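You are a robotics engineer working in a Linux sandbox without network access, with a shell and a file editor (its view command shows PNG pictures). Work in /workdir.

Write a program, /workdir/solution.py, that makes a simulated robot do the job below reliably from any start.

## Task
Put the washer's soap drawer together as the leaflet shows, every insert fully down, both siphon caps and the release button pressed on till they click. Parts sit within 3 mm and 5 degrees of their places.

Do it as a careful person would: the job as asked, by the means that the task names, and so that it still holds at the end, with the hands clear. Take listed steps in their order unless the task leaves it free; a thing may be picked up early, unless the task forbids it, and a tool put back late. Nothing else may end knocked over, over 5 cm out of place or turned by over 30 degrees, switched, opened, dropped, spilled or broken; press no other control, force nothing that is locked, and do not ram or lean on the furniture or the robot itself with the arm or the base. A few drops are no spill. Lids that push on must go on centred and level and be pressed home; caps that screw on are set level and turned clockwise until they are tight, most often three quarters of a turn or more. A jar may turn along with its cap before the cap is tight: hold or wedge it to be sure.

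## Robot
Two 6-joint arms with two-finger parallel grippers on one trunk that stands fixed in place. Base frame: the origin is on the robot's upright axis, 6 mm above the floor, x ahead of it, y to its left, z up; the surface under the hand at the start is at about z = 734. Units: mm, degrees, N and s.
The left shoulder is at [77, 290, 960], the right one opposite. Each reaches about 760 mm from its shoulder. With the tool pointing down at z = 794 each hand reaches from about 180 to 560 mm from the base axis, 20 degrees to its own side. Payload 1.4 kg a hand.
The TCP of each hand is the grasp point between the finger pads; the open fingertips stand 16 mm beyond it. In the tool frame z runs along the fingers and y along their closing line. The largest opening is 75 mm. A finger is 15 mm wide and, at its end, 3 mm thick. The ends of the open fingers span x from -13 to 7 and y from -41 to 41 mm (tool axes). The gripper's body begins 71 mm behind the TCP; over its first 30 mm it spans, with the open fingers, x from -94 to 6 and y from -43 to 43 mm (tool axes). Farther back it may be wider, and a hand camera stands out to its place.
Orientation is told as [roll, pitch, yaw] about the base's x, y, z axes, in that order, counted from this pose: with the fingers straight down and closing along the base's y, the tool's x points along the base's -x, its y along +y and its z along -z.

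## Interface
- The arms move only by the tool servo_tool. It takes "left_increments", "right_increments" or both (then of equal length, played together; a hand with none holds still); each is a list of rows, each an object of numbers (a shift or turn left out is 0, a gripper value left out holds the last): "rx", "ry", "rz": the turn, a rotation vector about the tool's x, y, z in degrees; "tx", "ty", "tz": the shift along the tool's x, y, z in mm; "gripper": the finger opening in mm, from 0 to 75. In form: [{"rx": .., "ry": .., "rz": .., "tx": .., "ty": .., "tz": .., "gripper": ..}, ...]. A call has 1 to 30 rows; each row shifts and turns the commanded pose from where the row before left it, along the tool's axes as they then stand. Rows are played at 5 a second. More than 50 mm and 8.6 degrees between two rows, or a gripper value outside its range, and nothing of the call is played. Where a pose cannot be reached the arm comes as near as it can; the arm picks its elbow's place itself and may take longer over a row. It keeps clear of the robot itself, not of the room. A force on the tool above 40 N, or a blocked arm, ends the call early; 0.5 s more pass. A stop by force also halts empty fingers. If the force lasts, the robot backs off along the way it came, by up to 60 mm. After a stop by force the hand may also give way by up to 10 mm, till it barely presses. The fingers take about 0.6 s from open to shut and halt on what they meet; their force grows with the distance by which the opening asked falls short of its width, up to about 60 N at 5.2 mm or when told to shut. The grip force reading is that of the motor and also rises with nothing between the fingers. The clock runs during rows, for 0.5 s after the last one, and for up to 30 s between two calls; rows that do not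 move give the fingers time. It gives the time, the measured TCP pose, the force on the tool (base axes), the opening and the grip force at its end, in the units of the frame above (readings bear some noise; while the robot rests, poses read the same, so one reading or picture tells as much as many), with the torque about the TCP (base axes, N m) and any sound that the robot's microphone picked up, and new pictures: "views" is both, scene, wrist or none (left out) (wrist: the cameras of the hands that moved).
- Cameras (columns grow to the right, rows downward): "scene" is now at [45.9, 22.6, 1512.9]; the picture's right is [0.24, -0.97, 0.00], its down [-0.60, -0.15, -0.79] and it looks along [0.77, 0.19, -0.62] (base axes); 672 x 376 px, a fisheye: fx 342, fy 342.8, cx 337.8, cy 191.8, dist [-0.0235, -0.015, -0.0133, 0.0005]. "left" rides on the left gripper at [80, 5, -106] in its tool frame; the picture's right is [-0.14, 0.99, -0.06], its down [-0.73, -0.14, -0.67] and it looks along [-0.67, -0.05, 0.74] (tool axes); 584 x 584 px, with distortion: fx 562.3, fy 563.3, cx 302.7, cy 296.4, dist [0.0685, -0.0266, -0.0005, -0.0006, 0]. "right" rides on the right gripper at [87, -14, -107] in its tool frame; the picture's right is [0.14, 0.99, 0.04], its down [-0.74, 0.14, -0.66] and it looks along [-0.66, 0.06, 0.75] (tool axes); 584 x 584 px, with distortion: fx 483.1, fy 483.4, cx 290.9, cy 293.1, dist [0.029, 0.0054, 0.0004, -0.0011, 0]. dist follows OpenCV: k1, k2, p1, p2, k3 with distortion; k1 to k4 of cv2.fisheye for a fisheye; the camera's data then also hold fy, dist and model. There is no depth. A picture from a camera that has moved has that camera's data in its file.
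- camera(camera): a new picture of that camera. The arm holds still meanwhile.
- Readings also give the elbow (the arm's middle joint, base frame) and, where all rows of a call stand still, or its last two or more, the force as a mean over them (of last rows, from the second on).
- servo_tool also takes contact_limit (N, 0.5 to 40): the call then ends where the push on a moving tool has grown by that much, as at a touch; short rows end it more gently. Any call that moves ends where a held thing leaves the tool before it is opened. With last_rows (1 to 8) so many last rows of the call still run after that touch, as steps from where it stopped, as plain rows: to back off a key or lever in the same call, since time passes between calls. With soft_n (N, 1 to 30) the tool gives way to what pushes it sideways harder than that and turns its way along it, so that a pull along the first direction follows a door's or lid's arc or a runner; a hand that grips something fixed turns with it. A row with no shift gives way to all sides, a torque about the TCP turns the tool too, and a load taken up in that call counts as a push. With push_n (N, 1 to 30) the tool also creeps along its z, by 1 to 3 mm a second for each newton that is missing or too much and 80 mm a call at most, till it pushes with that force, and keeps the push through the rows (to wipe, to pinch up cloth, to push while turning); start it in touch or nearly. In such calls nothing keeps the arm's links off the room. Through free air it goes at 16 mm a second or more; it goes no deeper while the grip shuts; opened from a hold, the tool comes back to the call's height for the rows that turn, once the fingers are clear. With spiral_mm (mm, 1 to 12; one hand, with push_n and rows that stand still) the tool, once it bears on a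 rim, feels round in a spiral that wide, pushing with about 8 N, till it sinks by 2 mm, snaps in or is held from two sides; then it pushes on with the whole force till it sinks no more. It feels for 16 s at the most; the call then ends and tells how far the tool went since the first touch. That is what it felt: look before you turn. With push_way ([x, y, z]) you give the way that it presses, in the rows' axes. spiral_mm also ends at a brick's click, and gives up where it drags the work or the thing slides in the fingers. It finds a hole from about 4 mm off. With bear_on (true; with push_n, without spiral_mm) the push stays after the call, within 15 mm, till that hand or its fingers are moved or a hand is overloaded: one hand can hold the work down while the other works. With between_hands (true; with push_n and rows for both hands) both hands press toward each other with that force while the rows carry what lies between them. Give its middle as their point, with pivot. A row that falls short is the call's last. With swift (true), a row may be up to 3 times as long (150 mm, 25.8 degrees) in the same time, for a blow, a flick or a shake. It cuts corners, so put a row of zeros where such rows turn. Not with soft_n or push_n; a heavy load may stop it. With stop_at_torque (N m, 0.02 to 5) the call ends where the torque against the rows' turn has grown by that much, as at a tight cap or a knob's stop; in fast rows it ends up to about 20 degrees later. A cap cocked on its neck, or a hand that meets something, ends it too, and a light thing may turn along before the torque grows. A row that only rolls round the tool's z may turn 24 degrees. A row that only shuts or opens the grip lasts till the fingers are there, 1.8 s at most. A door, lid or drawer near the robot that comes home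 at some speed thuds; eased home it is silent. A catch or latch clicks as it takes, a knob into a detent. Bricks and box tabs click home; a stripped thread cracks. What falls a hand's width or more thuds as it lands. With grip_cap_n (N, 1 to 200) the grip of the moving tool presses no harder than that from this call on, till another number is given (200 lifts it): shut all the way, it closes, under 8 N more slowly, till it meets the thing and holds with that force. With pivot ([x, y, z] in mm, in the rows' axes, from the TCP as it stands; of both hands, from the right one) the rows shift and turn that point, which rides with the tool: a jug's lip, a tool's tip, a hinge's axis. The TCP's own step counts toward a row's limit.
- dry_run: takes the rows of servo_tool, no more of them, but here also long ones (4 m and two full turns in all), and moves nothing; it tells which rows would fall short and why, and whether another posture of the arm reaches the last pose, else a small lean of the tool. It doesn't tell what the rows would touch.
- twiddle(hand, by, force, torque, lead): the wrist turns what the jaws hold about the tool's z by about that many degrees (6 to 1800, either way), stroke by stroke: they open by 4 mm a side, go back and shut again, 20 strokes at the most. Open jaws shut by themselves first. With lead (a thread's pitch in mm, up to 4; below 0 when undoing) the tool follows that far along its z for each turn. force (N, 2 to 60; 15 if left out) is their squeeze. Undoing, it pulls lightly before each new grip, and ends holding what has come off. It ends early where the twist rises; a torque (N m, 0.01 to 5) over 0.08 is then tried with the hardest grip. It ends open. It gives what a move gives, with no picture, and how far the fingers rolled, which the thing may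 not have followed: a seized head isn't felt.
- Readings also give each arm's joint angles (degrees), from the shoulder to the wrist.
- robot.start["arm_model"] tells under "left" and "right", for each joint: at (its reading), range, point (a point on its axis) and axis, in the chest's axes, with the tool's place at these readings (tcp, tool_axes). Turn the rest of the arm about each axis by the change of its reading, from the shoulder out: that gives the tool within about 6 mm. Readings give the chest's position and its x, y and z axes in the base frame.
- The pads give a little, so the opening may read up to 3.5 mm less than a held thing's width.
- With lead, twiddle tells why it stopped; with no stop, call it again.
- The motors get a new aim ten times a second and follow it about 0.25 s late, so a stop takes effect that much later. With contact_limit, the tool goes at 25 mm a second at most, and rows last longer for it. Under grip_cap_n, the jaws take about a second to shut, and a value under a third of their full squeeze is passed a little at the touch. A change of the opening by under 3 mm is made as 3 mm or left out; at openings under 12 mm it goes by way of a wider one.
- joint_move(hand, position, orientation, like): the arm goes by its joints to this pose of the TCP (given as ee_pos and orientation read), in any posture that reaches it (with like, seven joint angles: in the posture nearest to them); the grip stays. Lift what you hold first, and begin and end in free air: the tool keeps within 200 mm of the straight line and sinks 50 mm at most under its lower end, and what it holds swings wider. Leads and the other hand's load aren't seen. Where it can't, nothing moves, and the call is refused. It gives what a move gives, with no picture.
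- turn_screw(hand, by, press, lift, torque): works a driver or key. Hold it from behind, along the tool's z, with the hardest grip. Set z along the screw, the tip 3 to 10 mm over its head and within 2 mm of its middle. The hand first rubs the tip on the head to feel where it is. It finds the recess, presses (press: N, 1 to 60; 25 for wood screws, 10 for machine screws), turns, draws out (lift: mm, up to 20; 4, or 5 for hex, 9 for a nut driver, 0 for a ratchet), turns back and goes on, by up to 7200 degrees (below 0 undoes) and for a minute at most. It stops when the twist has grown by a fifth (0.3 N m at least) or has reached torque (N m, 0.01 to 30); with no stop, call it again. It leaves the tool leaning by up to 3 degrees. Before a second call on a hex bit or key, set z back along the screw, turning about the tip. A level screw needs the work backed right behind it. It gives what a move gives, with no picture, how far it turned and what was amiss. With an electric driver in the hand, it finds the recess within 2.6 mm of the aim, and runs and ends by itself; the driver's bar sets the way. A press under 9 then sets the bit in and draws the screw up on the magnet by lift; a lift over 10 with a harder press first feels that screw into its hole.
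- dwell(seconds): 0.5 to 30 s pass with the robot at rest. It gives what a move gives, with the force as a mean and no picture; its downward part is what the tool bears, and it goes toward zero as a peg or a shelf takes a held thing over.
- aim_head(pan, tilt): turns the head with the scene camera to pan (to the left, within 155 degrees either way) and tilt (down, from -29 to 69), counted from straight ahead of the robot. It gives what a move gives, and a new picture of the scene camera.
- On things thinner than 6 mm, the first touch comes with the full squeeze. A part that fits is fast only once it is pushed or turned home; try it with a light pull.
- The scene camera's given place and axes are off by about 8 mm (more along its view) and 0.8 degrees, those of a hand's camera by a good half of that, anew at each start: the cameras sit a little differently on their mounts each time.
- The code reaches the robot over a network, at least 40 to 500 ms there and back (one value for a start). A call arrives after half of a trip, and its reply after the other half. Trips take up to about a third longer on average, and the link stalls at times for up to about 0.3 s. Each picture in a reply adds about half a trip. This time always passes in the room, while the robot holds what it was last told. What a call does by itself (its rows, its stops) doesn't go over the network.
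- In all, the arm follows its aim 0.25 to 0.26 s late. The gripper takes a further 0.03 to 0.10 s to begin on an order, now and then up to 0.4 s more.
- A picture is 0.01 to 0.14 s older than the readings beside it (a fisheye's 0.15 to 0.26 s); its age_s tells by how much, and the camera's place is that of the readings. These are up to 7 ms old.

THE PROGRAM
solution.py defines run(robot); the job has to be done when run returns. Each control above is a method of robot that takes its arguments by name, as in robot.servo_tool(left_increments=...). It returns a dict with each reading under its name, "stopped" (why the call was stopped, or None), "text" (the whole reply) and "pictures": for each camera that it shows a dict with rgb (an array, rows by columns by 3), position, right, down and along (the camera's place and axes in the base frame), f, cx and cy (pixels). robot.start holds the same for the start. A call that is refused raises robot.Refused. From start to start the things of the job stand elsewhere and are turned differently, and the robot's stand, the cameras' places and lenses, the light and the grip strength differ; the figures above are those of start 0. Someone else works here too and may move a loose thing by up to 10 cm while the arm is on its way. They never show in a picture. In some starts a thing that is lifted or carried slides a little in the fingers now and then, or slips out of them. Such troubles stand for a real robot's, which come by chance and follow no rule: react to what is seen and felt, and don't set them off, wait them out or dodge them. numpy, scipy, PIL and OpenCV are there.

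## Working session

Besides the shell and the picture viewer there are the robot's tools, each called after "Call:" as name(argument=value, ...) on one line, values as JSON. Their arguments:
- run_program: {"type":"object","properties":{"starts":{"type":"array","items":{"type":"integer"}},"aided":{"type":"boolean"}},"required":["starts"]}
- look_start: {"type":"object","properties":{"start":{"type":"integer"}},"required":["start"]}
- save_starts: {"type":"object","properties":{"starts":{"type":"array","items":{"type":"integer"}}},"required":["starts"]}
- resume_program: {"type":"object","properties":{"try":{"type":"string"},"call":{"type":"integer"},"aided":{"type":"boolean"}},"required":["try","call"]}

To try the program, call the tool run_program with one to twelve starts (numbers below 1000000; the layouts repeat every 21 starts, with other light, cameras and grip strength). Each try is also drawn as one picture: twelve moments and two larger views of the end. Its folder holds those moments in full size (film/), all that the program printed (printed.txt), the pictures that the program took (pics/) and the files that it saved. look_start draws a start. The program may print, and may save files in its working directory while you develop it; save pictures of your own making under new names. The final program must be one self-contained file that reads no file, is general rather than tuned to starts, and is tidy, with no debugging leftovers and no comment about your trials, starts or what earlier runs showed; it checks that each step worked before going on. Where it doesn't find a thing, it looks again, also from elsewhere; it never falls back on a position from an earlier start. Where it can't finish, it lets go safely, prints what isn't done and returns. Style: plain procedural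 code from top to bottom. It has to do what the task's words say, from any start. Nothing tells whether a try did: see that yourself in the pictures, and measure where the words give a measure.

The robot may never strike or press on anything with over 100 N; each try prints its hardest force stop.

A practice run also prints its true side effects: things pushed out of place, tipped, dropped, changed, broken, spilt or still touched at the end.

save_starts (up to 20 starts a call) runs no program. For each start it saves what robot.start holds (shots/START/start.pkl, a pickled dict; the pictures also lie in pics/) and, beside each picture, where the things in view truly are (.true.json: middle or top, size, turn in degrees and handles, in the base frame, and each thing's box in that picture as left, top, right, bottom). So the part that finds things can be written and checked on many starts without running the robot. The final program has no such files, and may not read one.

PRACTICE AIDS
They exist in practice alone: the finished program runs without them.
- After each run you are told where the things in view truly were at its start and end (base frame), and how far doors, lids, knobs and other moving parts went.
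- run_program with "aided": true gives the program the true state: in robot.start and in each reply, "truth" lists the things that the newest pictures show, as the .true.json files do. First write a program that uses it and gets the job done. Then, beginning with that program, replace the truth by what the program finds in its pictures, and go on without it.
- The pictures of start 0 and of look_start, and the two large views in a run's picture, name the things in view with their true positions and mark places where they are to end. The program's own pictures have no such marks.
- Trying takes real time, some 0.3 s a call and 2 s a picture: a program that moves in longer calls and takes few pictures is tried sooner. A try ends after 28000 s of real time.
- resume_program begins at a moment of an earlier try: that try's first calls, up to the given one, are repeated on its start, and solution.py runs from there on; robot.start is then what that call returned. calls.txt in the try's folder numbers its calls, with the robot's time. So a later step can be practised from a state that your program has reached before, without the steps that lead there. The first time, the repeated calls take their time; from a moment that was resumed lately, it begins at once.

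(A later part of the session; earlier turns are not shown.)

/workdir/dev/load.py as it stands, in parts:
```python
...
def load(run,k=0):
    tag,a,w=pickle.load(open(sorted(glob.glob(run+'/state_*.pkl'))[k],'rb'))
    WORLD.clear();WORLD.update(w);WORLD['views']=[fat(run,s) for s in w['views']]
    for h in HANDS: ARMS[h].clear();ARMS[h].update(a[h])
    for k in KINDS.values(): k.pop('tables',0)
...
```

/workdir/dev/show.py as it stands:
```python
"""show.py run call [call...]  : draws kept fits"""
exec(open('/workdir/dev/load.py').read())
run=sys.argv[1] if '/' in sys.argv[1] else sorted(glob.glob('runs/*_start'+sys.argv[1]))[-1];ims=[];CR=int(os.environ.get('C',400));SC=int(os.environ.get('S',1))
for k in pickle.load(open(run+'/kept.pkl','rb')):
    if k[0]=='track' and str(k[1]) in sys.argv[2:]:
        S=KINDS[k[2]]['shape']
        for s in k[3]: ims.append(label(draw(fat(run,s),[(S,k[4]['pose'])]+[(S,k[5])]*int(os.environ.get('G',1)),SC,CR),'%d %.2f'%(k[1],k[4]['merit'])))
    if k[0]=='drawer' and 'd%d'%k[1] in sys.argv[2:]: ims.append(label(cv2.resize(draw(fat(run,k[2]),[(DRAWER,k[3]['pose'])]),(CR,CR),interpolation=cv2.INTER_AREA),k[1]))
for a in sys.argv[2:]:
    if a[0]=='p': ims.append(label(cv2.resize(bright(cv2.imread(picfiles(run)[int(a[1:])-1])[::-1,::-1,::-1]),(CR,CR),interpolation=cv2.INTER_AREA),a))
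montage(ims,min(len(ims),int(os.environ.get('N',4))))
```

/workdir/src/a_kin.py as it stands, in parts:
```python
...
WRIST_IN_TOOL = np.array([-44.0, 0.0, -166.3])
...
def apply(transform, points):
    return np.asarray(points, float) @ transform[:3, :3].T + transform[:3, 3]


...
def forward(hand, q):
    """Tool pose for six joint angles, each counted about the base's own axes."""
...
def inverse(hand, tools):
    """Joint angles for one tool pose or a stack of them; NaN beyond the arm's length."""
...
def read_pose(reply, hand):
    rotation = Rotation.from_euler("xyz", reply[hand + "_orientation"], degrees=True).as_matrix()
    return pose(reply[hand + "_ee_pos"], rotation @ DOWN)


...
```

View /tmp/m.png

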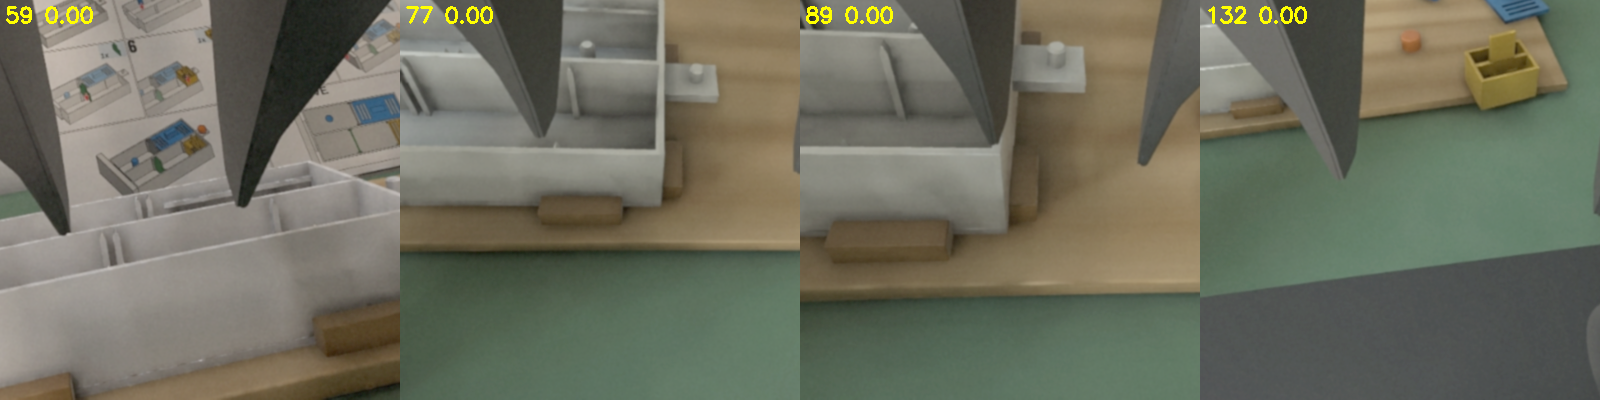

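```bash
cd /workdir && python - <<'E'
exec(open('/workdir/dev/load.py').read())
for s in (0,1,3,7):
    run='runs/015_start%d'%s
    R=pickle.load(open(run+'/replies.pkl','rb'))
    n=0
    for i,r in enumerate(R):
        if r[0]=='servo_tool':
            h=r[2][0].split('_')[0]
            q=inverse(h,read_pose(r[3],h))
            if np.abs(q-r[1][h]).max()>6 and not (i+1<len(R) and R[i+1][0]=='servo_tool' and np.allclose(R[i+1][1][h],r[1][h])):
                n+=1
                if n<6: print(s,i+1,h,'aim',r[1][h],'q',q, '|', r[3]['text'].split('\n')[0][:400])
    print(s,n)
print(R[58][3]['text'][:900])
E
```

```text
0 58 left aim [-62.3  28.7 127.5   1.4  38.6  55.5] q [-62.1  18.3 119.4  20.5  38.   55.1] | time_s: 158.5
0 60 left aim [-48.7  29.6  81.4  75.7  -1.    4.4] q [-52.8  27.8  63.1  87.1   9.6  18.7] | time_s: 162.4
0 62 left aim [-47.8  31.2  79.2  71.   -6.2  94.4] q [-52.8  27.8  63.1  87.2   9.5  18.3] | time_s: 163.7
0 64 left aim [-41.5  17.4 112.9  41.5  -9.4 -47.4] q [ -44.4   31.6   60.5   83.5    0.7 -115.7] | time_s: 168.3
0 68 right aim [ 53.4  34.4  90.5  50.4  -2.1 -24.5] q [29.1 24.9 94.  57.9 -0.9 -7.7] | time_s: 174.2
0 21
1 92 left aim [-27.8  72.4  52.2  55.3 -10.  -53.4] q [-27.9  65.4  49.   56.3 -10.  -53.3] | time_s: 191.7
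1 94 left aim [-27.8  75.2  52.8  55.5 -10.  -53.5] q [-27.8  65.7  48.9  56.3 -10.1 -53.3] | time_s: 194.4
1 196 right aim [ 26.6  70.4  58.4  44.8  -5.8 -23.8] q [ 26.6  63.4  55.4  43.   -5.3 -23.8] | time_s: 363.9
1 345 right aim [ 28.2   9.4 161.4 -22.2   1.7  -5.1] q [ 21.7   0.8 153.2  -1.6   2.1  -0.7] | time_s: 638.6
1 347 right aim [ 28.6  10.1 161.9 -22.8   1.1  -5.5] q [ 21.1  -0.5 152.4  -0.9   2.   -0.9] | time_s: 640.9
1 42
3 192 left aim [-32.9  67.5  64.   52.9  -3.8 -52.3] q [-32.9  60.2  60.9  56.4  -0.5 -52.4] | time_s: 467.2
3 258 right aim [ 32.1  57.5  78.7  35.9  -9.8 -27.3] q [ 32.1  51.4  76.6  34.   -9.5 -27.4] | time_s: 583.3
3 309 left aim [-33.9  60.5  68.7  46.3   9.3  37.8] q [-34.   53.5  64.9  46.3   8.4  37.9] | time_s: 660.6
3 310 left aim [-33.9  61.9  69.5  46.7   9.3  37.8] q [-33.9  53.6  65.1  46.3   8.4  38. ] | time_s: 662.1
3 332 left aim [-33.7  60.5  68.6  46.5   9.3  37.5] q [-33.7  53.4  65.2  46.1   8.1  37.5] | time_s: 694.8
3 9
7 102 right aim [25.5 67.6 60.9 54.4 15.6 60.1] q [25.6 60.7 56.8 55.  14.6 59.9] | time_s: 238.0
7 260 right aim [ 24.4  35.7 118.5  -1.6 -14.4 -21.2] q [ 24.2  30.7 115.2  -8.1 -15.4 -21.4] | time_s: 550.6
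7 261 right aim [ 24.4  37.  119.4   1.3 -13.7 -21.2] q [ 24.2  30.9 115.2  -7.7 -15.4 -21.4] | time_s: 552.1
7 288 right aim [ 24.4  35.8 119.   -2.4 -14.6 -21.2] q [ 24.4  30.6 115.8  -9.1 -15.9 -21.2] | time_s: 588.8
7 289 right aim [ 24.7  37.1 119.9   0.5 -13.9 -22. ] q [ 24.6  30.8 115.6  -8.4 -15.9 -21.3] | time_s: 590.2
7 47
time_s: 167.0
left_ee_pos: [269.8, 451.3, 982.3]
left_orientation: [0.4, -0.4, -0.1]
left_ft_force: [0.9, 0.7, -1.8]
left_torque: [0.0, -0.01, 0.0]
left_finger_gap: 75.0
left_finger_force: 0.0
left_joint angles: [-30.7, 4.6, 0.0, 99.3, 75.7, 90.2, -30.8]
left_elbow: [95.3, 320.9, 1222.9]
right_ee_pos: [332.1, 140.5, 766.4]
right_orientation: [3.2, -46.9, 59.2]
right_ft_force: [0.1, 0.9, 0.2]
right_torque: [-0.02, 0.06, 0.0]
right_finger_gap: 41.7
right_finger_force: 0.1
right_joint angles: [56.9, 44.1, 0.0, 107.5, -18.4, 85.1, -1.6]
right_elbow: [170.9, -129.0, 1150.0]
right joints allow a turn about the tool's z of: [120.0, -120.0]
chest position: [0.1, 0.0, 960.1]
chest axes: [[1.0, 0.0, 0.0], [0.0, 1.0, 0.0], [0.0, 0.0, 1.0]]
head pan, tilt: [-8.1, 54.1]
```

```bash
cd /workdir && python - <<'E'
exec(open('/workdir/dev/load.py').read())
run='runs/015_start0'
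R=pickle.load(open(run+'/replies.pkl','rb'))
for i in (56,58,60,62,64,66,67,68):
    r=R[i-1]
    if r[0]!='servo_tool': continue
    h=r[2][0].split('_')[0]
    print(i,h,[l for l in r[3]['text'].split('\n') if not re.match(r'(left|right)_(ee|orient|ft|torq|finger)|chest|head|time',l)])
    q=inverse(h,read_pose(r[3],h));print('  aim',r[1][h],forward(h,r[1][h])[:3,3],'wrist',apply(forward(h,r[1][h]),WRIST_IN_TOOL),'\n  q',q,forward(h,q)[:3,3],'wrist',apply(forward(h,q),WRIST_IN_TOOL))
E
ls runs/015_start0/film | head -20
```

```text
56 left ['left_mean force: [-3.08, 3.77, 0.32]', 'left_joint angles: [49.7, 39.8, 0.0, 82.6, 63.0, 88.5, 5.5]', 'left_elbow: [182.0, 156.0, 1163.2]', 'right_mean force: [3.2, -1.4, 1.51]', 'right_joint angles: [-30.4, 4.5, 0.0, 99.5, 75.3, 89.9, -30.4]', 'right_elbow: [94.9, -321.1, 1223.2]', "left joints allow a turn about the tool's z of: [120.0, -110.0]"]
  aim [-50.   41.1  81.6  63.5  -1.9   4.9] [286.1  16.  843.5] wrist [ 332.5  -25.1 1003.9] 
  q [-49.7  39.8  82.5  63.   -1.5   5.5] [287.4  18.1 847.2] wrist [ 332.2  -21.5 1008.5]
58 left ['left_joint angles: [62.1, 18.4, 0.0, 119.4, 20.5, 128.0, 55.1]', 'left_elbow: [108.1, 209.1, 1210.9]', "left hand out of reach, approached as far as the arm can: row 18 (row 18: the arm would meet the robot's body; short by 13.0 mm and 0.0 degrees)", 'right_joint angles: [-30.4, 4.5, 0.0, 99.5, 75.3, 89.9, -30.4]', 'right_elbow: [94.9, -321.1, 1223.2]', "left joints allow a turn about the tool's z of: [150.0, -60.0]"]
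  aim [-62.3  28.7 127.5   1.4  38.6  55.5] [295.9  13.1 772.3] wrist [212.8   9.  922.9] 
  q [-62.1  18.3 119.4  20.5  38.   55.1] [299.8   4.7 849.1] wrist [ 218.9   -0.2 1000.8]
60 left ['left_joint angles: [52.8, 27.8, 0.0, 63.1, 87.1, 99.7, 18.7]', 'left_elbow: [146.1, 186.0, 1193.9]', 'left hand out of reach, approached as far as the arm can: row 14 (row 14: joint 4 at its end (1 is at the shoulder); short by 4.0 mm and 4.0 degrees)', 'right_joint angles: [-30.4, 4.5, 0.0, 99.5, 75.3, 89.9, -30.4]', 'right_elbow: [94.9, -321.1, 1223.2]', "left joints allow a turn about the tool's z of: [140.0, -100.0]"]
  aim [-48.7  29.6  81.4  75.7  -1.    4.4] [272.4  48.8 924.2] wrist [ 318.9    5.6 1084.1] 
  q [-52.8  27.8  63.1  87.1   9.6  18.7] [ 286.4   25.2 1008.2] wrist [ 296.9  -11.7 1175.9]
62 left ['left_joint angles: [52.8, 27.7, 0.0, 63.1, 87.2, 99.4, 18.3]', 'left_elbow: [146.1, 186.0, 1193.9]', 'left hand out of reach, approached as far as the arm can: row 1 (row 1: joint 4 at its end (1 is at the shoulder); short by 22.0 mm and 5.0 degrees)', 'right_joint angles: [-30.4, 4.5, 0.0, 99.5, 75.3, 89.9, -30.4]', 'right_elbow: [94.9, -321.1, 1223.2]', "left joints allow a turn about the tool's z of: [140.0, -100.0]"]
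  aim [-47.8  31.2  79.2  71.   -6.2  94.4] [286.7 -41.3 922.2] wrist [ 332.6   -0.3 1082.8] 
  q [-52.8  27.8  63.1  87.2   9.5  18.3] [ 285.5   25.3 1008.5] wrist [ 296.4  -11.8 1176.1]
64 left ['left_joint angles: [44.4, 31.5, 0.0, 60.6, 83.5, 90.7, -115.8]', 'left_elbow: [173.1, 188.7, 1185.0]', 'left hand out of reach, approached as far as the arm can: row 17 (row 17: joint 6 at its end (1 is at the shoulder); short by 7.0 mm and 2.0 degrees)', 'right_joint angles: [-30.4, 4.5, 0.0, 99.5, 75.3, 89.9, -30.4]', 'right_elbow: [94.9, -321.1, 1223.2]', "left joints allow a turn about the tool's z of: [0.0, -30.0]"]
  aim [-41.5  17.4 112.9  41.5  -9.4 -47.4] [309.9  84.8 854. ] wrist [ 310.8   77.7 1025.9] 
  q [ -44.4   31.6   60.5   83.5    0.7 -115.7] [405.5  19.9 998.7] wrist [ 353.5   12.4 1162.5]
66 left ['left_joint angles: [44.7, 31.8, 0.0, 60.2, 83.4, 90.5, -117.0]', 'left_elbow: [173.0, 188.1, 1184.0]', 'left hand out of reach, approached as far as the arm can: row 1 (row 1: joint 6 at its end (1 is at the shoulder); short by 19.0 mm and 7.0 degrees)', 'right_joint angles: [-30.4, 4.5, 0.0, 99.5, 75.3, 89.9, -30.4]', 'right_elbow: [94.9, -321.1, 1223.2]', "left joints allow a turn about the tool's z of: [0.0, -30.0]"]
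  aim [ 31.1   3.5 100.9  74.3  -0.9 -29.7] [269.1 448.4 979.4] wrist [ 308.3  449.8 1146.9] 
  q [ -44.6   31.7   60.3   83.3    0.6 -117. ] [405.4  16.3 998.3] wrist [ 353.    10.7 1162. ]
67 left ['left_mean force: [-4.08, 3.78, -2.61]', 'left_joint angles: [44.1, 36.1, 0.0, 53.4, 85.3, 90.5, -112.1]', 'left_elbow: [185.9, 177.9, 1173.0]', 'right_mean force: [3.05, -1.4, 1.27]', 'right_joint angles: [-30.4, 4.5, 0.0, 99.5, 75.3, 89.9, -30.4]', 'right_elbow: [94.9, -321.1, 1223.2]', "left joints allow a turn about the tool's z of: [0.0, -10.0]"]
  aim [ 31.1   3.5 100.9  74.3  -0.9 -29.7] [269.1 448.4 979.4] wrist [ 308.3  449.8 1146.9] 
  q [ -44.1   36.1   53.3   85.3    0.5 -112.1] [418.8  11.4 998.5] wrist [ 366.5    3.1 1162.2]
68 right ['left_joint angles: [44.0, 36.1, 0.0, 53.3, 85.3, 90.5, -112.1]', 'left_elbow: [185.9, 177.9, 1173.0]', 'right_joint angles: [29.1, 24.9, 0.0, 94.0, 57.9, 91.0, 7.7]', 'right_elbow: [175.1, -236.0, 1199.0]', 'right hand out of reach, approached as far as the arm can: row 13 (row 13: the arm would meet the other arm; short by 5.0 mm and 0.0 degrees)', "right joints allow a turn about the tool's z of: [110.0, 0.0]"]
  aim [ 53.4  34.4  90.5  50.4  -2.1 -24.5] [279.2  15.8 843.2] wrist [ 304.6   29.7 1012.8] 
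  q [29.1 24.9 94.  57.9 -0.9 -7.7] [ 359.2 -130.1  891. ] wrist [ 391.  -116.2 1059.5]
00_0s.png
01_13s.png
02_45s.png
03_70s.png
04_99s.png
05_117s.png
06_140s.png
07_168s.png
08_200s.png
09_224s.png
10_264s.png
11_284s.png
```

View /workdir/runs/015_start0/film.png

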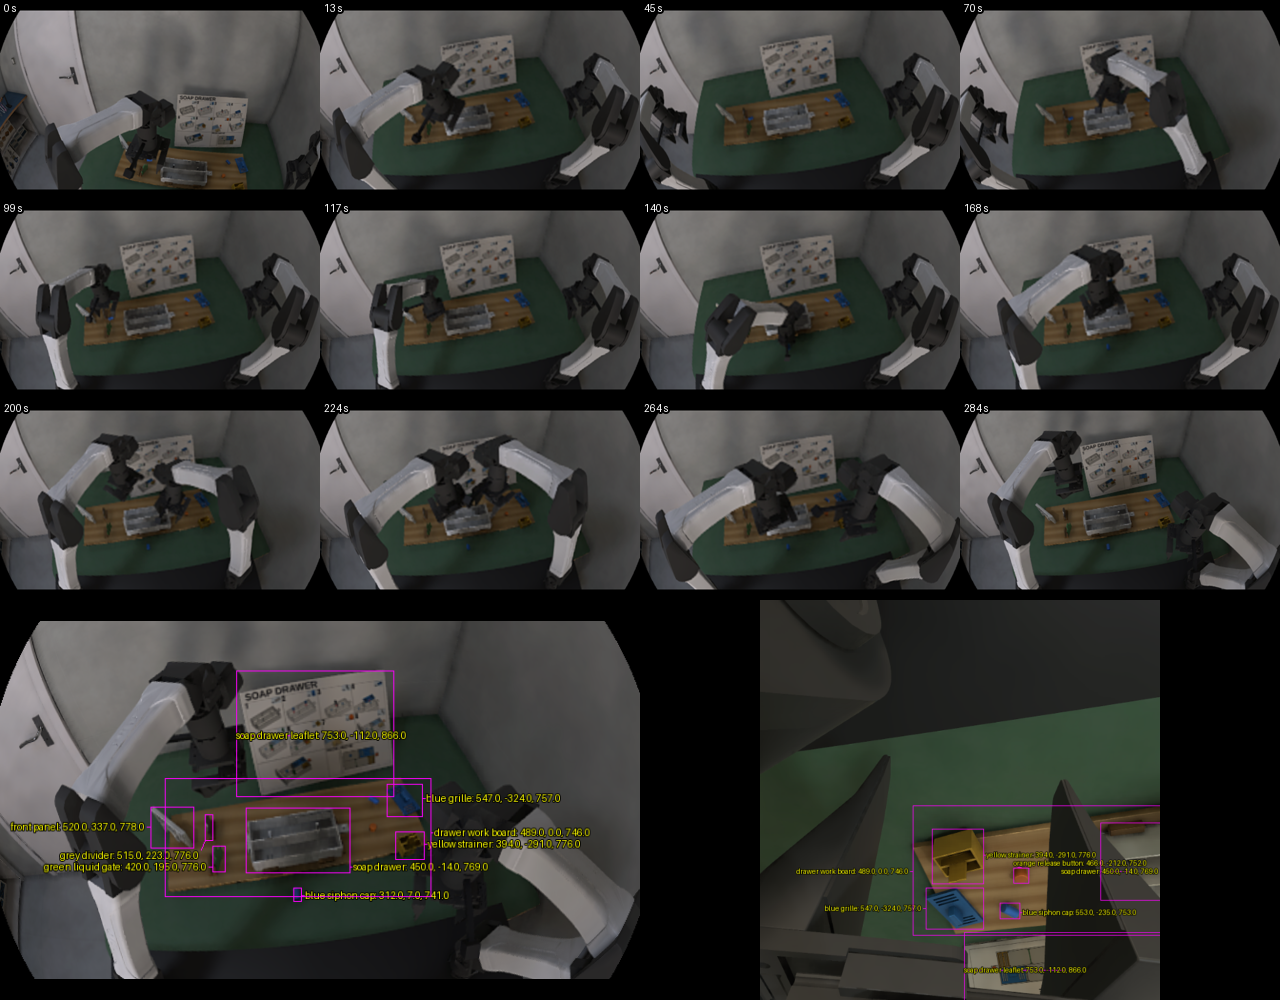

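```bash
cd /workdir && python - <<'E'
exec(open('/workdir/dev/load.py').read())
for run in sorted(glob.glob('runs/01[0-5]*')):
    if not os.path.exists(run+'/replies.pkl'): continue
    R=pickle.load(open(run+'/replies.pkl','rb'));n=0
    for i,r in enumerate(R):
        m=re.findall(r'(\w+) hand out of reach.*?\((.*)\)',r[3].get('text',''))
        if m:
            n+=1
            if n<=3:
                h=m[0][0];q=inverse(h,read_pose(r[3],h));print(run,i+1,m[0],'aim',r[1][h],'q',q,'wrist',apply(forward(h,q),WRIST_IN_TOOL))
    if n: print(run,'total',n)
E
grep -v "tour\|spot\|   end" runs/015_start1/log.txt | cut -c1-180 | sed -n 1,140p
```

```text
runs/015_start0 58 ('left', "row 18: the arm would meet the robot's body; short by 13.0 mm and 0.0 degrees") aim [-62.3  28.7 127.5   1.4  38.6  55.5] q [-62.1  18.3 119.4  20.5  38.   55.1] wrist [ 218.9   -0.2 1000.8]
runs/015_start0 60 ('left', 'row 14: joint 4 at its end (1 is at the shoulder); short by 4.0 mm and 4.0 degrees') aim [-48.7  29.6  81.4  75.7  -1.    4.4] q [-52.8  27.8  63.1  87.1   9.6  18.7] wrist [ 296.9  -11.7 1175.9]
runs/015_start0 62 ('left', 'row 1: joint 4 at its end (1 is at the shoulder); short by 22.0 mm and 5.0 degrees') aim [-47.8  31.2  79.2  71.   -6.2  94.4] q [-52.8  27.8  63.1  87.2   9.5  18.3] wrist [ 296.4  -11.8 1176.1]
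runs/015_start0 total 37
runs/015_start1 345 ('right', "row 12: the arm would meet the robot's body; short by 8.0 mm and 1.0 degrees") aim [ 28.2   9.4 161.4 -22.2   1.7  -5.1] q [ 21.7   0.8 153.2  -1.6   2.1  -0.7] wrist [ 263.9 -218.8  964.6]
runs/015_start1 347 ('right', "row 7: the arm would meet the robot's body; short by 5.0 mm and 1.0 degrees") aim [ 28.6  10.1 161.9 -22.8   1.1  -5.5] q [ 21.1  -0.5 152.4  -0.9   2.   -0.9] wrist [ 267.  -220.3  971.2]
runs/015_start1 354 ('right', 'row 1: joint 4 at its end (1 is at the shoulder); short by 25.0 mm and 1.0 degrees') aim [-1.8 21.6 59.3 86.1 15.1 10.8] q [-1.9 22.8 56.5 87.  10.3  7.8] wrist [ 429.1 -312.  1236.2]
runs/015_start1 total 19
runs/015_start7 328 ('left', "row 13: the arm would meet the robot's body; short by 19.0 mm and 1.0 degrees") aim [-23.9   5.1 160.  -18.5  -6.   -3.9] q [-23.7  -0.5 158.4 -12.3  -6.   -4.3] wrist [250.1 216.8 958.6]
runs/015_start7 330 ('left', "row 1: the arm would meet the robot's body; short by 10.0 mm and 1.0 degrees") aim [-23.5  -0.3 158.5 -11.3  -7.2  -4.4] q [-23.7  -1.6 158.4 -12.1  -6.1  -4. ] wrist [249.8 216.8 961.9]
runs/015_start7 331 ('left', "row 1: the arm would meet the robot's body; short by 4.0 mm and 0.0 degrees") aim [-23.5  -1.4 158.5 -10.3  -7.6  -4.1] q [-23.7  -1.5 158.4 -11.9  -6.   -4. ] wrist [249.6 216.8 961.6]
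runs/015_start7 total 13
29/13 checkpoint first siphon cap
31/14 inspect cap 0.78 [-0.   0.2 -0.3  0.  -0.  -0.6]
31/14 PLAN first siphon cap cap right 10.71 False 28.0 [-45, 35] [ 567.4 -132.6  748.5] [ 340.  -136.7  729.2]
33/15 take cap 0.65 98 [-1.  -0.1  0.4 -0.1  0.  -0.6]
42/15 gripped 13.8 [ 1.4  0.5  4.8  0.7 -0.2  0.2]
52/15 down [-0.6  2.  -0.7 -0.7  0.   0.6] [-1.4  0.3  6.6]
56/15 checkpoint first siphon cap
58/16 inspect cap 0.75 [ 3.3  5.5 -0.2 -0.1 -0.1  0.3]
58/16 PLAN first siphon cap cap left 1.4 True 42.0 [-15, -15] [ 343.  -131.1  728.7] [527.6  75.7 748. ]
61/17 take cap 0.69 99 [-3.  -1.3  0.5 -0.1  0.1 -0.1]
69/17 gripped 15.1 [ 0.5 -0.8  2.5  0.4 -0.4 -0. ]
73/18   drawer left 0.67 1184 [-1.7 -3.   1.1 -0.4 -0.1 -0.2]
74/19   drawer right 0.68 1140 [-0.7 -0.1  0.5  0.3 -0.   0.2]
74/19 in hand 2 0.75 87 [ 0.7 -0.1 -2.7  0.1 -1.7 -0. ]
80/19 lined up [ 0.9 -0.7  0.   0.  -0.8 -0.1] [-0.1  0.4  3.6 -0.4 -0.2  0.1]
81/20   drawer left 0.67 907 [-0.6  1.2 -0.1 -0.1 -0.   0.2]
82/21   drawer right 0.65 1085 [-0.5  0.1  0.7  0.3 -0.   0.1]
82/21 in hand 2 0.71 73 [-0.4 -0.   0.5  0.1 -0.  -0. ]
84/21 lined up [-0.4 -0.2  0.  -0.1 -0.7  0.1] [ 0.2  1.   1.6 -0.6  0.1 -0.1]
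85/21   feel 0 [-1.  -1.2 -5.1 -0.9  0.5 -0.1] [0. 0. 0. 0.] [-4.9  2.2  0.8]
86/21   push 0.0 [-0.4 -0.3  4.5 -0.4  0.1  0.4] [ 5.5 -2.6 -1.6] 14.9
87/21   push 0.0 [-0.3 -0.4  1.1 -0.2 -0.   0.2] [ 4.7 -2.3  2.7] 14.9
88/21   push 0.0 [-0.1 -0.5  0.5 -0.2 -0.   0.2] [ 4.6 -2.1  6.4] 14.9
89/21   push 4.0 [ 0.3 -0.9  0.4 -0.2  0.1 -0. ] [ 3.8 -2.3  7.5] 14.9
90/21   push 8.0 [-0.2 -1.1 -0.6 -0.3  0.1  0.1] [ 1.7 -1.1  9.9] 14.9
91/21   push 12.0 [-0.3 -1.6 -1.8 -0.3  0.1  0. ] [-1.1 -0.2 14.2] 14.9
92/21   push 16.0 [-0.2 -2.5 -3.5 -0.6  0.2 -0. ] [-4.6  2.4 18.9] 14.9
93/21   push 20.0 [-0.7 -2.  -2.7 -0.4  0.1  0.1] [ 2.4 -0.5 18.4] 14.9
94/21 !! None ['heard: snap']
94/21   push 24.0 [-0.6 -3.3 -6.4 -0.8  0.3 -0. ] [-3.7  2.3 25.1] 14.9
95/21 relaxed [ 0.5 -0.9  0.1 -0.5  0.2  0.1]
100/22   drawer left 0.68 1129 [ 0.2 -0.5  1.2  0.  -0.1  0. ]
101/23   drawer right 0.67 1112 [-0.7  0.4  0.5  0.3 -0.1  0.2]
101/23 RESULT first siphon cap 0.73 [ 0.   0.1  0.6  0.  -0.5  0. ] ['snap']
101/23 checkpoint second siphon cap
103/24 inspect cap 0.65 [ 0.3  0.7 -0.4  0.  -0.   0.1]
105/25 inspect cap 0.74 [-0.4 -0.4  0.3 -0.1  0.   0.4]
105/25 PLAN second siphon cap cap left 14.83 False 54.0 [-30, 0] [654.8 304.3 737.5] [347.  152.1 737. ]
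107/26 take cap 0.79 109 [-1.  -0.  -0.2 -0.1  0.   1.3]
115/26 gripped 27.5 [-0.9 -1.2  3.1 -0.6  0.  -0.1]
122/26 down [-1.7  1.1  0.3  0.6  1.  -0. ] [-0.9  1.3  6.4]
126/26 checkpoint second siphon cap
128/27 inspect cap 0.76 [ 6.5 -0.3  0.5 -0.  -0.   0.2]
128/27 PLAN second siphon cap cap right 7.68 False 42.0 [-45, 35] [352.  153.1 737.4] [328.3   2.9 729.2]
131/28 take cap 0.62 97 [ 1.4  0.7  0.9 -0.1  0.  -1.4]
140/28 gripped 13.8 [0.1 0.8 6.  0.5 0.  0.1]
158/28 down [ 1.  -2.1 -1.6 -3.3 -1.2  1.9] [-2.8 -3.4  4.3]
162/28 checkpoint second siphon cap
164/29 inspect cap 0.76 [-0.1  4.1 -0.1 -0.1 -0.   1. ]
164/29 PLAN second siphon cap cap right 1.82 True 42.0 [-20, -20] [330.9   3.4 728.8] [544.9 -46.1 748. ]
166/30 take cap 0.73 98 [-0.3 -0.4 -0.9  0.1  0.1  0.6]
170/30 gripped 14.9 [ 0.5  0.4 -0.5 -0.2 -0.5  0.1]
174/31   drawer right 0.59 727 [-0.4 -0.  -0.7 -0.1 -0.   0.2]
175/32   drawer left 0.66 1502 [-0.7 -0.6  1.4 -0.2 -0.1  0.3]
175/32 in hand 2 0.66 80 [-0.1  0.1 -2.4  0.   2.6 -0. ]
178/32 lined up [-0.2  0.1  0.  -0.8 -1.2 -0.1] [-0.6  2.4  6.4 -0.4  1.2  0.1]
179/33   drawer right 0.57 632 [ 0.1 -1.4  0.9  0.3 -0.1 -0.1]
180/34   drawer left 0.65 1380 [-0.8 -0.4  1.5 -0.3 -0.1  0.3]
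180/34 in hand 2 0.6 78 [ 0.3  0.1 -0.6  0.2 -0.4 -0.1]
183/34 lined up [-0.4  0.2  0.  -0.4 -0.7 -0. ] [-0.4  2.3  5.8 -0.   0.7  0. ]
184/34   feel 0 [-0.6  0.6  2.2 -0.4  0.7  0.1] [0. 0. 0. 0.] [-3.  -2.3  2.1]
185/34   feel 0 [-0.9  0.3  2.  -0.4  0.7  0.2] [0. 0. 0. 0.] [ 0.1 -0.3  1.6]
186/34   feel 0 [-0.7  0.2  1.9 -0.5  0.7  0.2] [0. 0. 0. 0.] [-0.6 -0.3  3.2]
187/34   feel 1 [-0.2  0.2  1.8 -0.6  0.5  0.1] [ 0.  0. -0.  0.] [-4.5 -2.3  3.1]
188/34   feel 2 [ 0.1  0.6  1.6 -0.6  0.5  0. ] [0.  0.3 0.  0. ] [-6.8 -3.6  3.8]
189/34   feel 2 [ 2.  -1.9 -6.5 -1.2 -0.   0. ] [0.  0.2 0.4 0. ] [ 0.7 -0.3  1. ]
190/34   push 0.0 [-0.4 -0.9  7.8 -0.4  0.2 -0.2] [ 2.8  1.9 -0.2] 14.9
191/34   push 0.0 [ 0.5 -1.1  2.  -0.2  0.2 -0.1] [-0.3 -0.1  3.5] 14.9
192/34   push 0.0 [ 0.5 -0.5  1.9 -0.2  0.3 -0.2] [-6.9 -2.6  2. ] 14.9
193/34   push 4.0 [ 1.  -1.6  0.9 -0.3  0.2 -0.2] [-2.5 -1.5  6.1] 14.9
194/34   push 8.0 [ 1.1 -1.8  0.3 -0.6  0.  -0.2] [-4.8 -2.4  9.7] 14.9
195/34   push 12.0 [ 1.  -2.5 -0.4 -0.5  0.  -0.1] [-1.6 -1.2 14.3] 14.9
196/34 !! None ['heard: snap']
196/34   push 16.0 [ 1.9 -3.5 -2.1 -1.  -0.2 -0.1] [-3.2 -0.6 19. ] 14.9
197/34 relaxed [ 1.1 -0.9  1.1 -0.6  0.1 -0.1]
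202/35   drawer right 0.59 715 [ 1.2 -0.9  0.7 -0.1 -0.2 -0.2]
203/36   drawer left 0.66 1366 [-0.9 -1.   1.2 -0.2 -0.1  0.2]
203/36 RESULT second siphon cap 0.64 [ 0.3 -0.   0.9  0.9 -0.9  0. ] ['snap']
203/36 checkpoint divider
205/37 inspect divider 0.63 [ 6.2 -5.3  0.3 -8.2 -9.3  4.9]
205/37 PLAN divider divider left 2.73 True 29.0 [-32, -25] [461.5 218.8 741.2] [535.8  18.3 744. ]
207/38 take divider 0.34 189 [-1.9  6.4 -0.1  2.8  0.3 -0.6]
216/38 gripped 2.7 [ 0.7  1.8 -1.2  2.9 -0.2 -2.3]
219/38 !! None ['heard: thud']
221/39   drawer left 0.15 826 [ 0.6 -0.9 -0.  -0.7 -0.6  0.6]
221/39 TROUBLE the left hand's camera does not find the drawer
227/39 down [-1.9 -1.6  0.7  0.3  0.1 -0.1] [-3.6  4.6  4.8]
231/39 checkpoint divider
233/40 inspect divider 0.48 [ 0.9  1.   1.8 -0.1 -0.3  0. ]
235/41 inspect divider 0.56 [-0.7 -1.4 -1.7  0.1 -0.4  0.1]
235/41 PLAN divider divider left 2.01 True 29.0 [-25, -25] [ 339.  -142.5  729.1] [535.8  18.3 744. ]
237/42 take divider 0.64 231 [ 2.2 -1.3  0.6 -0.1  0.2  0.4]
243/42 gripped 2.2 [ 0.1 -1.8 -1.1  0.5 -1.  -0.2]
247/43   drawer left 0.16 849 [ 4.6 -2.6  7.1 -0.  -0.6 -0.8]
247/43 TROUBLE the left hand's camera does not find the drawer
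256/43 down [-2.4 -4.6 -0.7 -0.1 -0.3 -0.5] [-2.4  3.3  4.6]
260/43 checkpoint divider
262/44 inspect divider 0.49 [-2.7  0.7 -0.5 -0.   0.   4.1]
264/45 inspect divider 0.58 [ 1.5  2.   1.5  0.1 -0.5 -3. ]
264/45 PLAN divider divider left 2.01 True 29.0 [-25, -25] [ 337.8 -142.1  729.9] [535.8  18.3 744. ]
266/46 take divider 0.58 231 [ 2.8 -0.6  0.6 -0.1  0.1 -0.4]
274/46 gripped 2.2 [ 1.4 -0.3  0.1  0.4 -1.6 -0.1]
278/47   drawer left 0.17 756 [-1.3 -0.4  0.2 -0.8 -0.   0.2]
278/47 TROUBLE the left hand's camera does not find the drawer
284/47 down [-6.6  0.3  2.9  0.5  0.6 -0.3] [-1.   4.   5.3]
288/47 checkpoint divider
290/48 inspect divider 0.46 [ 0.5  1.5  0.5 -0.   0.1  0.3]
292/49 inspect divider 0.54 [-0.2 -0.3 -0.4  0.1 -0.2  0.7]
292/49 PLAN divider divider left 2.01 True 29.0 [-25, -25] [ 333.5 -138.8  729.1] [535.8  18.3 744. ]
294/50 take divider 0.55 231 [ 2.5 -1.4  0.7 -0.2  0.3 -0.6]
300/50 gripped 2.2 [-1.3  0.4 -1.5  0.8 -0.6  0.2]
304/51   drawer left 0.18 954 [ 6.8  0.   5.  -0.7 -1.   0.3]
304/51 TROUBLE the left hand's camera does not find the drawer
310/51 down [-5.3 -0.1 -1.3  0.5  0.4 -0.5] [-2.2  3.4  5.1]
314/51 checkpoint divider
316/52 inspect divider 0.48 [-1.1  2.5  0.6 -0.   0.   0.3]
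318/53 inspect divider 0.52 [-0.6 -1.1 -1.4  0.1 -0.1 -0.3]
318/53 PLAN divider divider left 2.01 True 29.0 [-25, -25] [ 333.8 -139.   728.1] [535.8  18.3 744. ]
320/54 take divider 0.59 231 [ 3.1 -1.5  0.9 -0.2  0.4  0.5]
327/54 gripped 2.2 [-1.   0.   0.7  0.9 -0.6 -0.1]
331/55   drawer left 0.17 823 [ 1.1 -0.6 -2.4 -0.3 -0.6  0.9]
331/55 TROUBLE the left hand's camera does not find the drawer
337/55 down [-1.7 -2.8 -1.8  0.2  0.3 -0.2] [-1.8  4.   6.4]
341/55 checkpoint divider
343/56 inspect divider 0.6 [  26.4    8.7   28.6  110.3   63.1 -127.4]
343/56 PLAN divider divider right 31.24 False 50.0 [-35, 55] [ 338.8 -140.7  732.2] [330.  -0. 729.]
346/57 take divider 0.56 242 [-2.   1.  -0.8  0.   0.   0.5]
366/57 gripped 0.0 [ 125.7 -196.7  260.2  -11.2   30.4  -25.6]
368/57 TROUBLE the fingers missed the divider
368/57 checkpoint divider
370/58 inspect divider 0.61 [-0.9  2.4 -0.8  0.1  0.  -0. ]
370/58 PLAN divider divider right 32.83 False 50.0 [-35, 55] [ 337.9 -138.3  731.4] [330.  -0. 729.]
372/59 take divider 0.55 189 [ 0.4 -2.7  0.4  0.  -0.  -0.2]
392/59 gripped 0.0 [ 99.8  -3.4 129.1 -26.5  44.4 -20. ]
394/59 TROUBLE the fingers missed the divider
394/59 checkpoint divider
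396/60 inspect divider 0.61 [ 0.1 -0.3  0.4  0.   0.   0.2]
396/60 PLAN divider divider right 33.09 False 50.0 [-35, 55] [ 338.  -138.5  731.8] [330.  -0. 729.]
398/61 take divider 0.55 200 [ 0.7 -1.9  0.7  0.  -0.  -0.2]
416/61 gripped 0.0 [119.5  19.5 106.3 -28.8  35.6 -42.5]
```

```bash
cd /workdir && python dev/show.py 1 p24 p25 p26 p27 205 207 p38 d221
```

```text
(no output)
```

View /tmp/m.png

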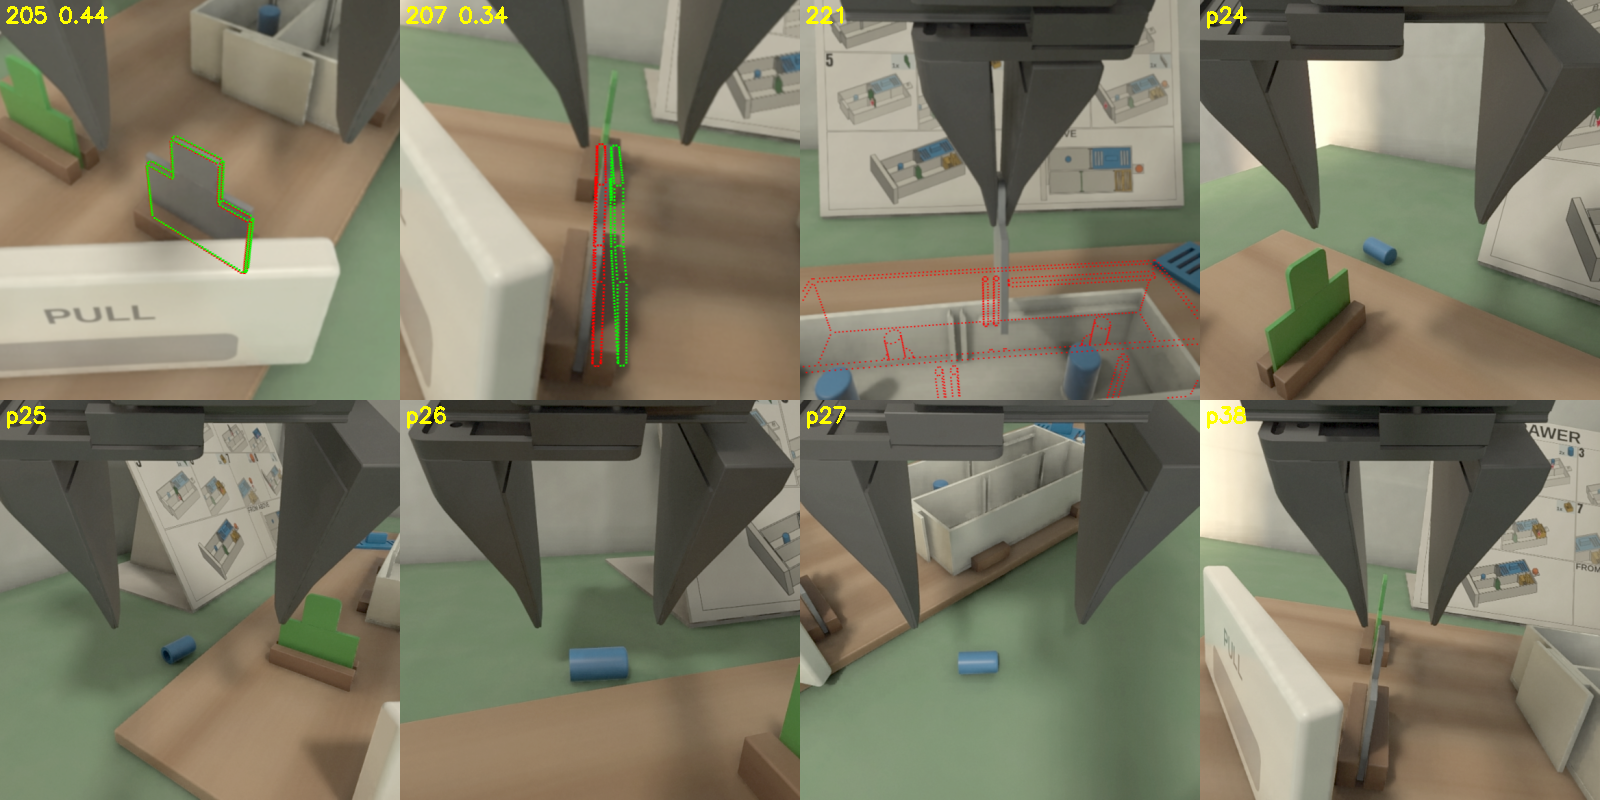

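View /workdir/runs/015_start1/film.png

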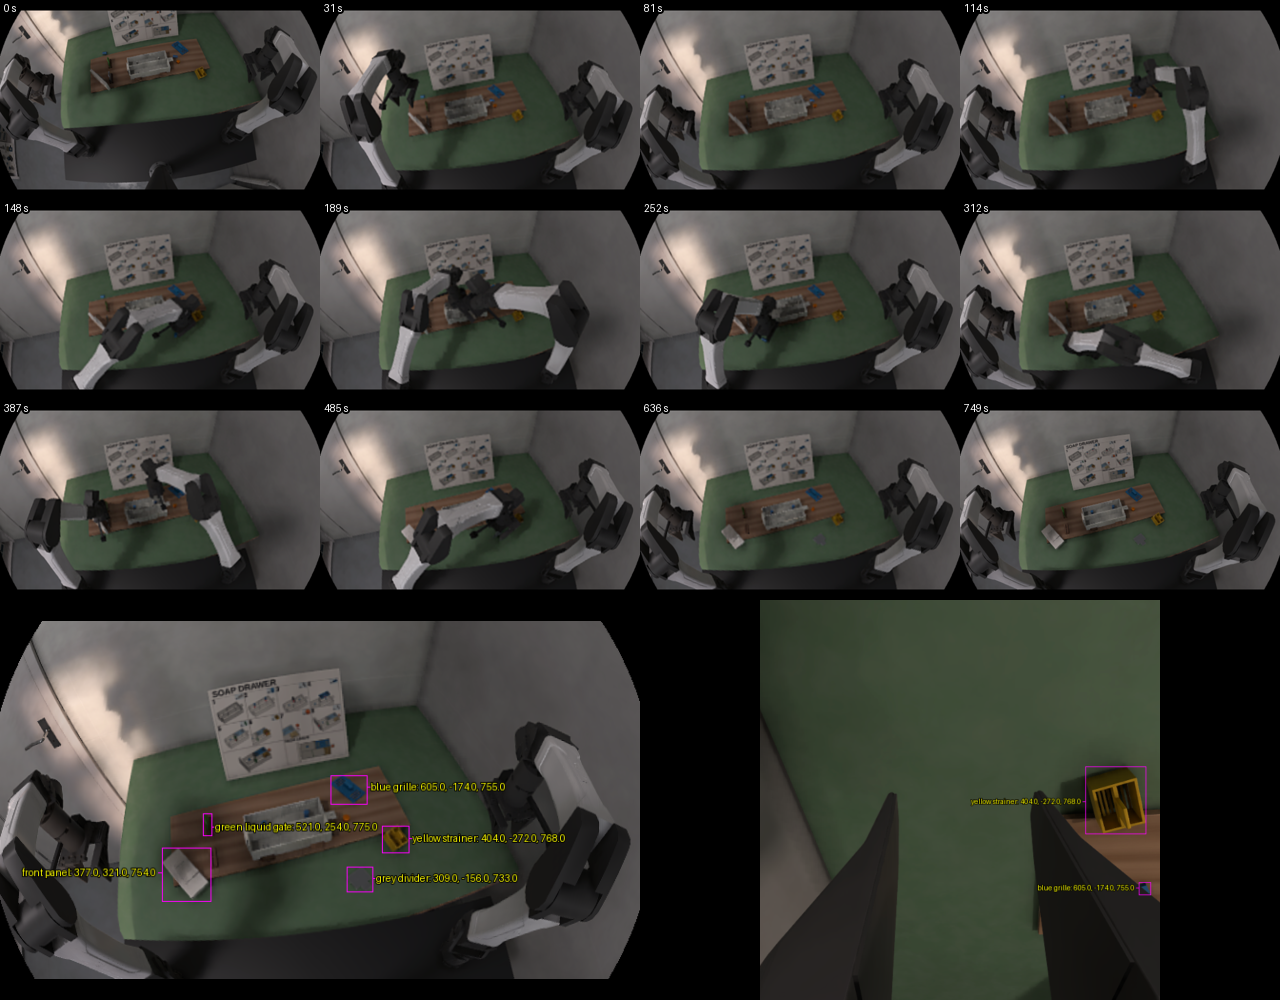

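```bash
cd /workdir && cat > dev/moves.py <<'E'
"""moves.py start : when did things truly move (aided runs)"""
exec(open('/workdir/dev/load.py').read())
run=sys.argv[1] if '/' in sys.argv[1] else sorted(glob.glob('runs/*_start'+sys.argv[1]))[-1]
R=pickle.load(open(run+'/replies.pkl','rb'));last={}
for i,r in enumerate(R):
    for t in r[3].get('truth',[]) or []:
        if 'cap' in t['name']: continue
        c=np.r_[t.get('centre',t.get('top')),t.get('yaw',0)];n=t['name']
        if n in last and np.abs(c-last[n][1]).max()>1.5: print('calls',last[n][0],'-',i+1,n,last[n][1],'->',c)
        last[n]=(i+1,c)
E
python dev/moves.py 1 | head -20; cat dev/joints.py; python dev/joints.py 1 left 206 221; cat runs/015_start1/printed.txt | tail -20
```

```text
calls 215 - 216 grey divider [454. 224. 775.  97.] -> [454. 226. 775.  97.]
calls 216 - 217 grey divider [454. 226. 775.  97.] -> [426. 225. 792. 100.]
calls 216 - 217 green liquid gate [558. 236. 775.  97.] -> [529. 240. 783.  99.]
calls 216 - 217 yellow strainer [ 426. -279.  769.  109.] -> [ 411. -283.  773.  110.]
calls 216 - 217 blue grille [ 627. -194.  755.   32.] -> [ 616. -187.  760.   35.]
calls 216 - 217 front panel [444. 279. 777. -46.] -> [414. 278. 793. -44.]
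calls 216 - 217 soap drawer [506.  -3. 768. -83.] -> [487.  -2. 780. -81.]
calls 216 - 217 drawer work board [545.  13. 745. -83.] -> [524.  16. 755. -81.]
calls 217 - 218 grey divider [426. 225. 792. 100.] -> [423. 224. 791.  99.]
calls 217 - 218 green liquid gate [529. 240. 783.  99.] -> [525. 239. 786.  99.]
calls 217 - 218 yellow strainer [ 411. -283.  773.  110.] -> [ 416. -279.  769.  106.]
calls 217 - 218 blue grille [ 616. -187.  760.   35.] -> [ 614. -188.  758.   35.]
calls 217 - 218 front panel [414. 278. 793. -44.] -> [409. 277. 789. -44.]
calls 217 - 218 soap drawer [487.  -2. 780. -81.] -> [484.  -2. 775. -81.]
calls 217 - 218 drawer work board [524.  16. 755. -81.] -> [522.  16. 752. -81.]
calls 218 - 219 grey divider [423. 224. 791.  99.] -> [527.   9. 841.  95.]
calls 218 - 219 green liquid gate [525. 239. 786.  99.] -> [521. 254. 775.  99.]
calls 218 - 219 yellow strainer [ 416. -279.  769.  106.] -> [ 404. -272.  768.  116.]
calls 218 - 219 blue grille [ 614. -188.  758.   35.] -> [ 605. -174.  755.   35.]
calls 218 - 219 front panel [409. 277. 789. -44.] -> [377. 321. 754. 163.]
exec(open('/workdir/dev/load.py').read())
run=sys.argv[1] if '/' in sys.argv[1] else sorted(glob.glob('runs/*_start'+sys.argv[1]))[-1];h=sys.argv[2]
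R=pickle.load(open(run+'/replies.pkl','rb'));last=None
f=lambda v,n=2:' '.join('%5.*f'%(n,x) for x in v)
for i,(n,aim,k,r) in enumerate(R,1):
    if h+'_ee_pos' not in r: continue
    q=inverse(h,read_pose(r,h))
    if int(sys.argv[3])<=i<=int(sys.argv[4]): print(i,'cmd',f(aim[h]-last),'| moved',f(q-last),'| F',f(r[h+'_ft_force'],1))
    last=q
206 cmd  0.61 -8.11 25.19 -41.09 10.02 57.70 | moved  0.41 -9.17 24.90 -39.91  9.55 56.96 | F   0.2   0.1   1.1
208 cmd  1.26 -2.14  0.95 -1.62 -1.17 -1.34 | moved  0.90 -1.00  0.12 -0.48 -0.36 -0.77 | F   3.4  -1.7  -1.0
209 cmd -0.03  0.02 -0.35  1.39  1.44  0.05 | moved -0.07  0.03 -0.02  0.83  0.64  0.07 | F   0.1   1.2  -0.7
210 cmd  0.40  6.78  3.01 -8.99 -1.45  0.13 | moved  0.09  5.68  2.43 -7.70 -0.62 -0.00 | F  -0.2  -0.7   1.1
211 cmd -0.03  0.02 -0.35 -1.19  1.33  0.05 | moved -0.22 -0.03 -0.08 -0.52  0.90  0.02 | F   0.8   0.5   0.3
212 cmd -0.03  0.02 -0.35  0.95  0.65  0.05 | moved  0.00 -0.00 -0.03  0.03 -0.00 -0.00 | F   0.2   0.4  -0.2
213 cmd -0.03  0.02 -0.35  1.20  0.77  0.05 | moved  0.05 -0.06  0.12  0.49 -0.07 -0.06 | F   0.2   0.7  -0.5
214 cmd -0.03  0.02 -0.35 -1.02  0.89  0.05 | moved  0.06 -0.03 -0.01 -0.30  0.01  0.02 | F   1.2  -0.2   0.4
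215 cmd -0.03  0.02 -0.35 -0.09 -0.03  0.05 | moved -0.02  0.07 -0.12 -0.07 -0.04 -0.02 | F   1.4  -0.4  -0.2
216 cmd -0.02 -0.05 -0.23 -0.02  0.02  0.07 | moved -0.33 -0.06  0.03 -0.02  0.73 -2.80 | F  -0.1  -1.8   1.5
217 cmd -0.03 -9.10 -5.10 12.27 -0.03  0.05 | moved -0.71 -4.40 -2.01 12.37  0.40  1.28 | F   4.1  -4.8 -17.6
218 cmd  0.67 -4.70 -3.09 -0.10 -0.43 -1.23 | moved -0.07 -0.09  0.02  0.68 -0.15 -0.07 | F   3.1  -3.9 -17.8
219 cmd -21.71 50.55 -100.36 60.25  8.75 17.49 | moved -21.89 48.54 -97.65 58.56  8.11 16.95 | F   2.1  -2.7   0.6
220 cmd  0.17  2.01 -2.71  1.68  0.64  0.54 | moved  0.01 -0.05  0.10 -0.05 -0.00 -0.01 | F   1.8  -1.1   0.9
Stopped because the fingers missed the divider. Not done: divider, grille, liquid gate, strainer, release button, front panel.
calls 420 pics 61 sim 749 real 878 wait 758
```

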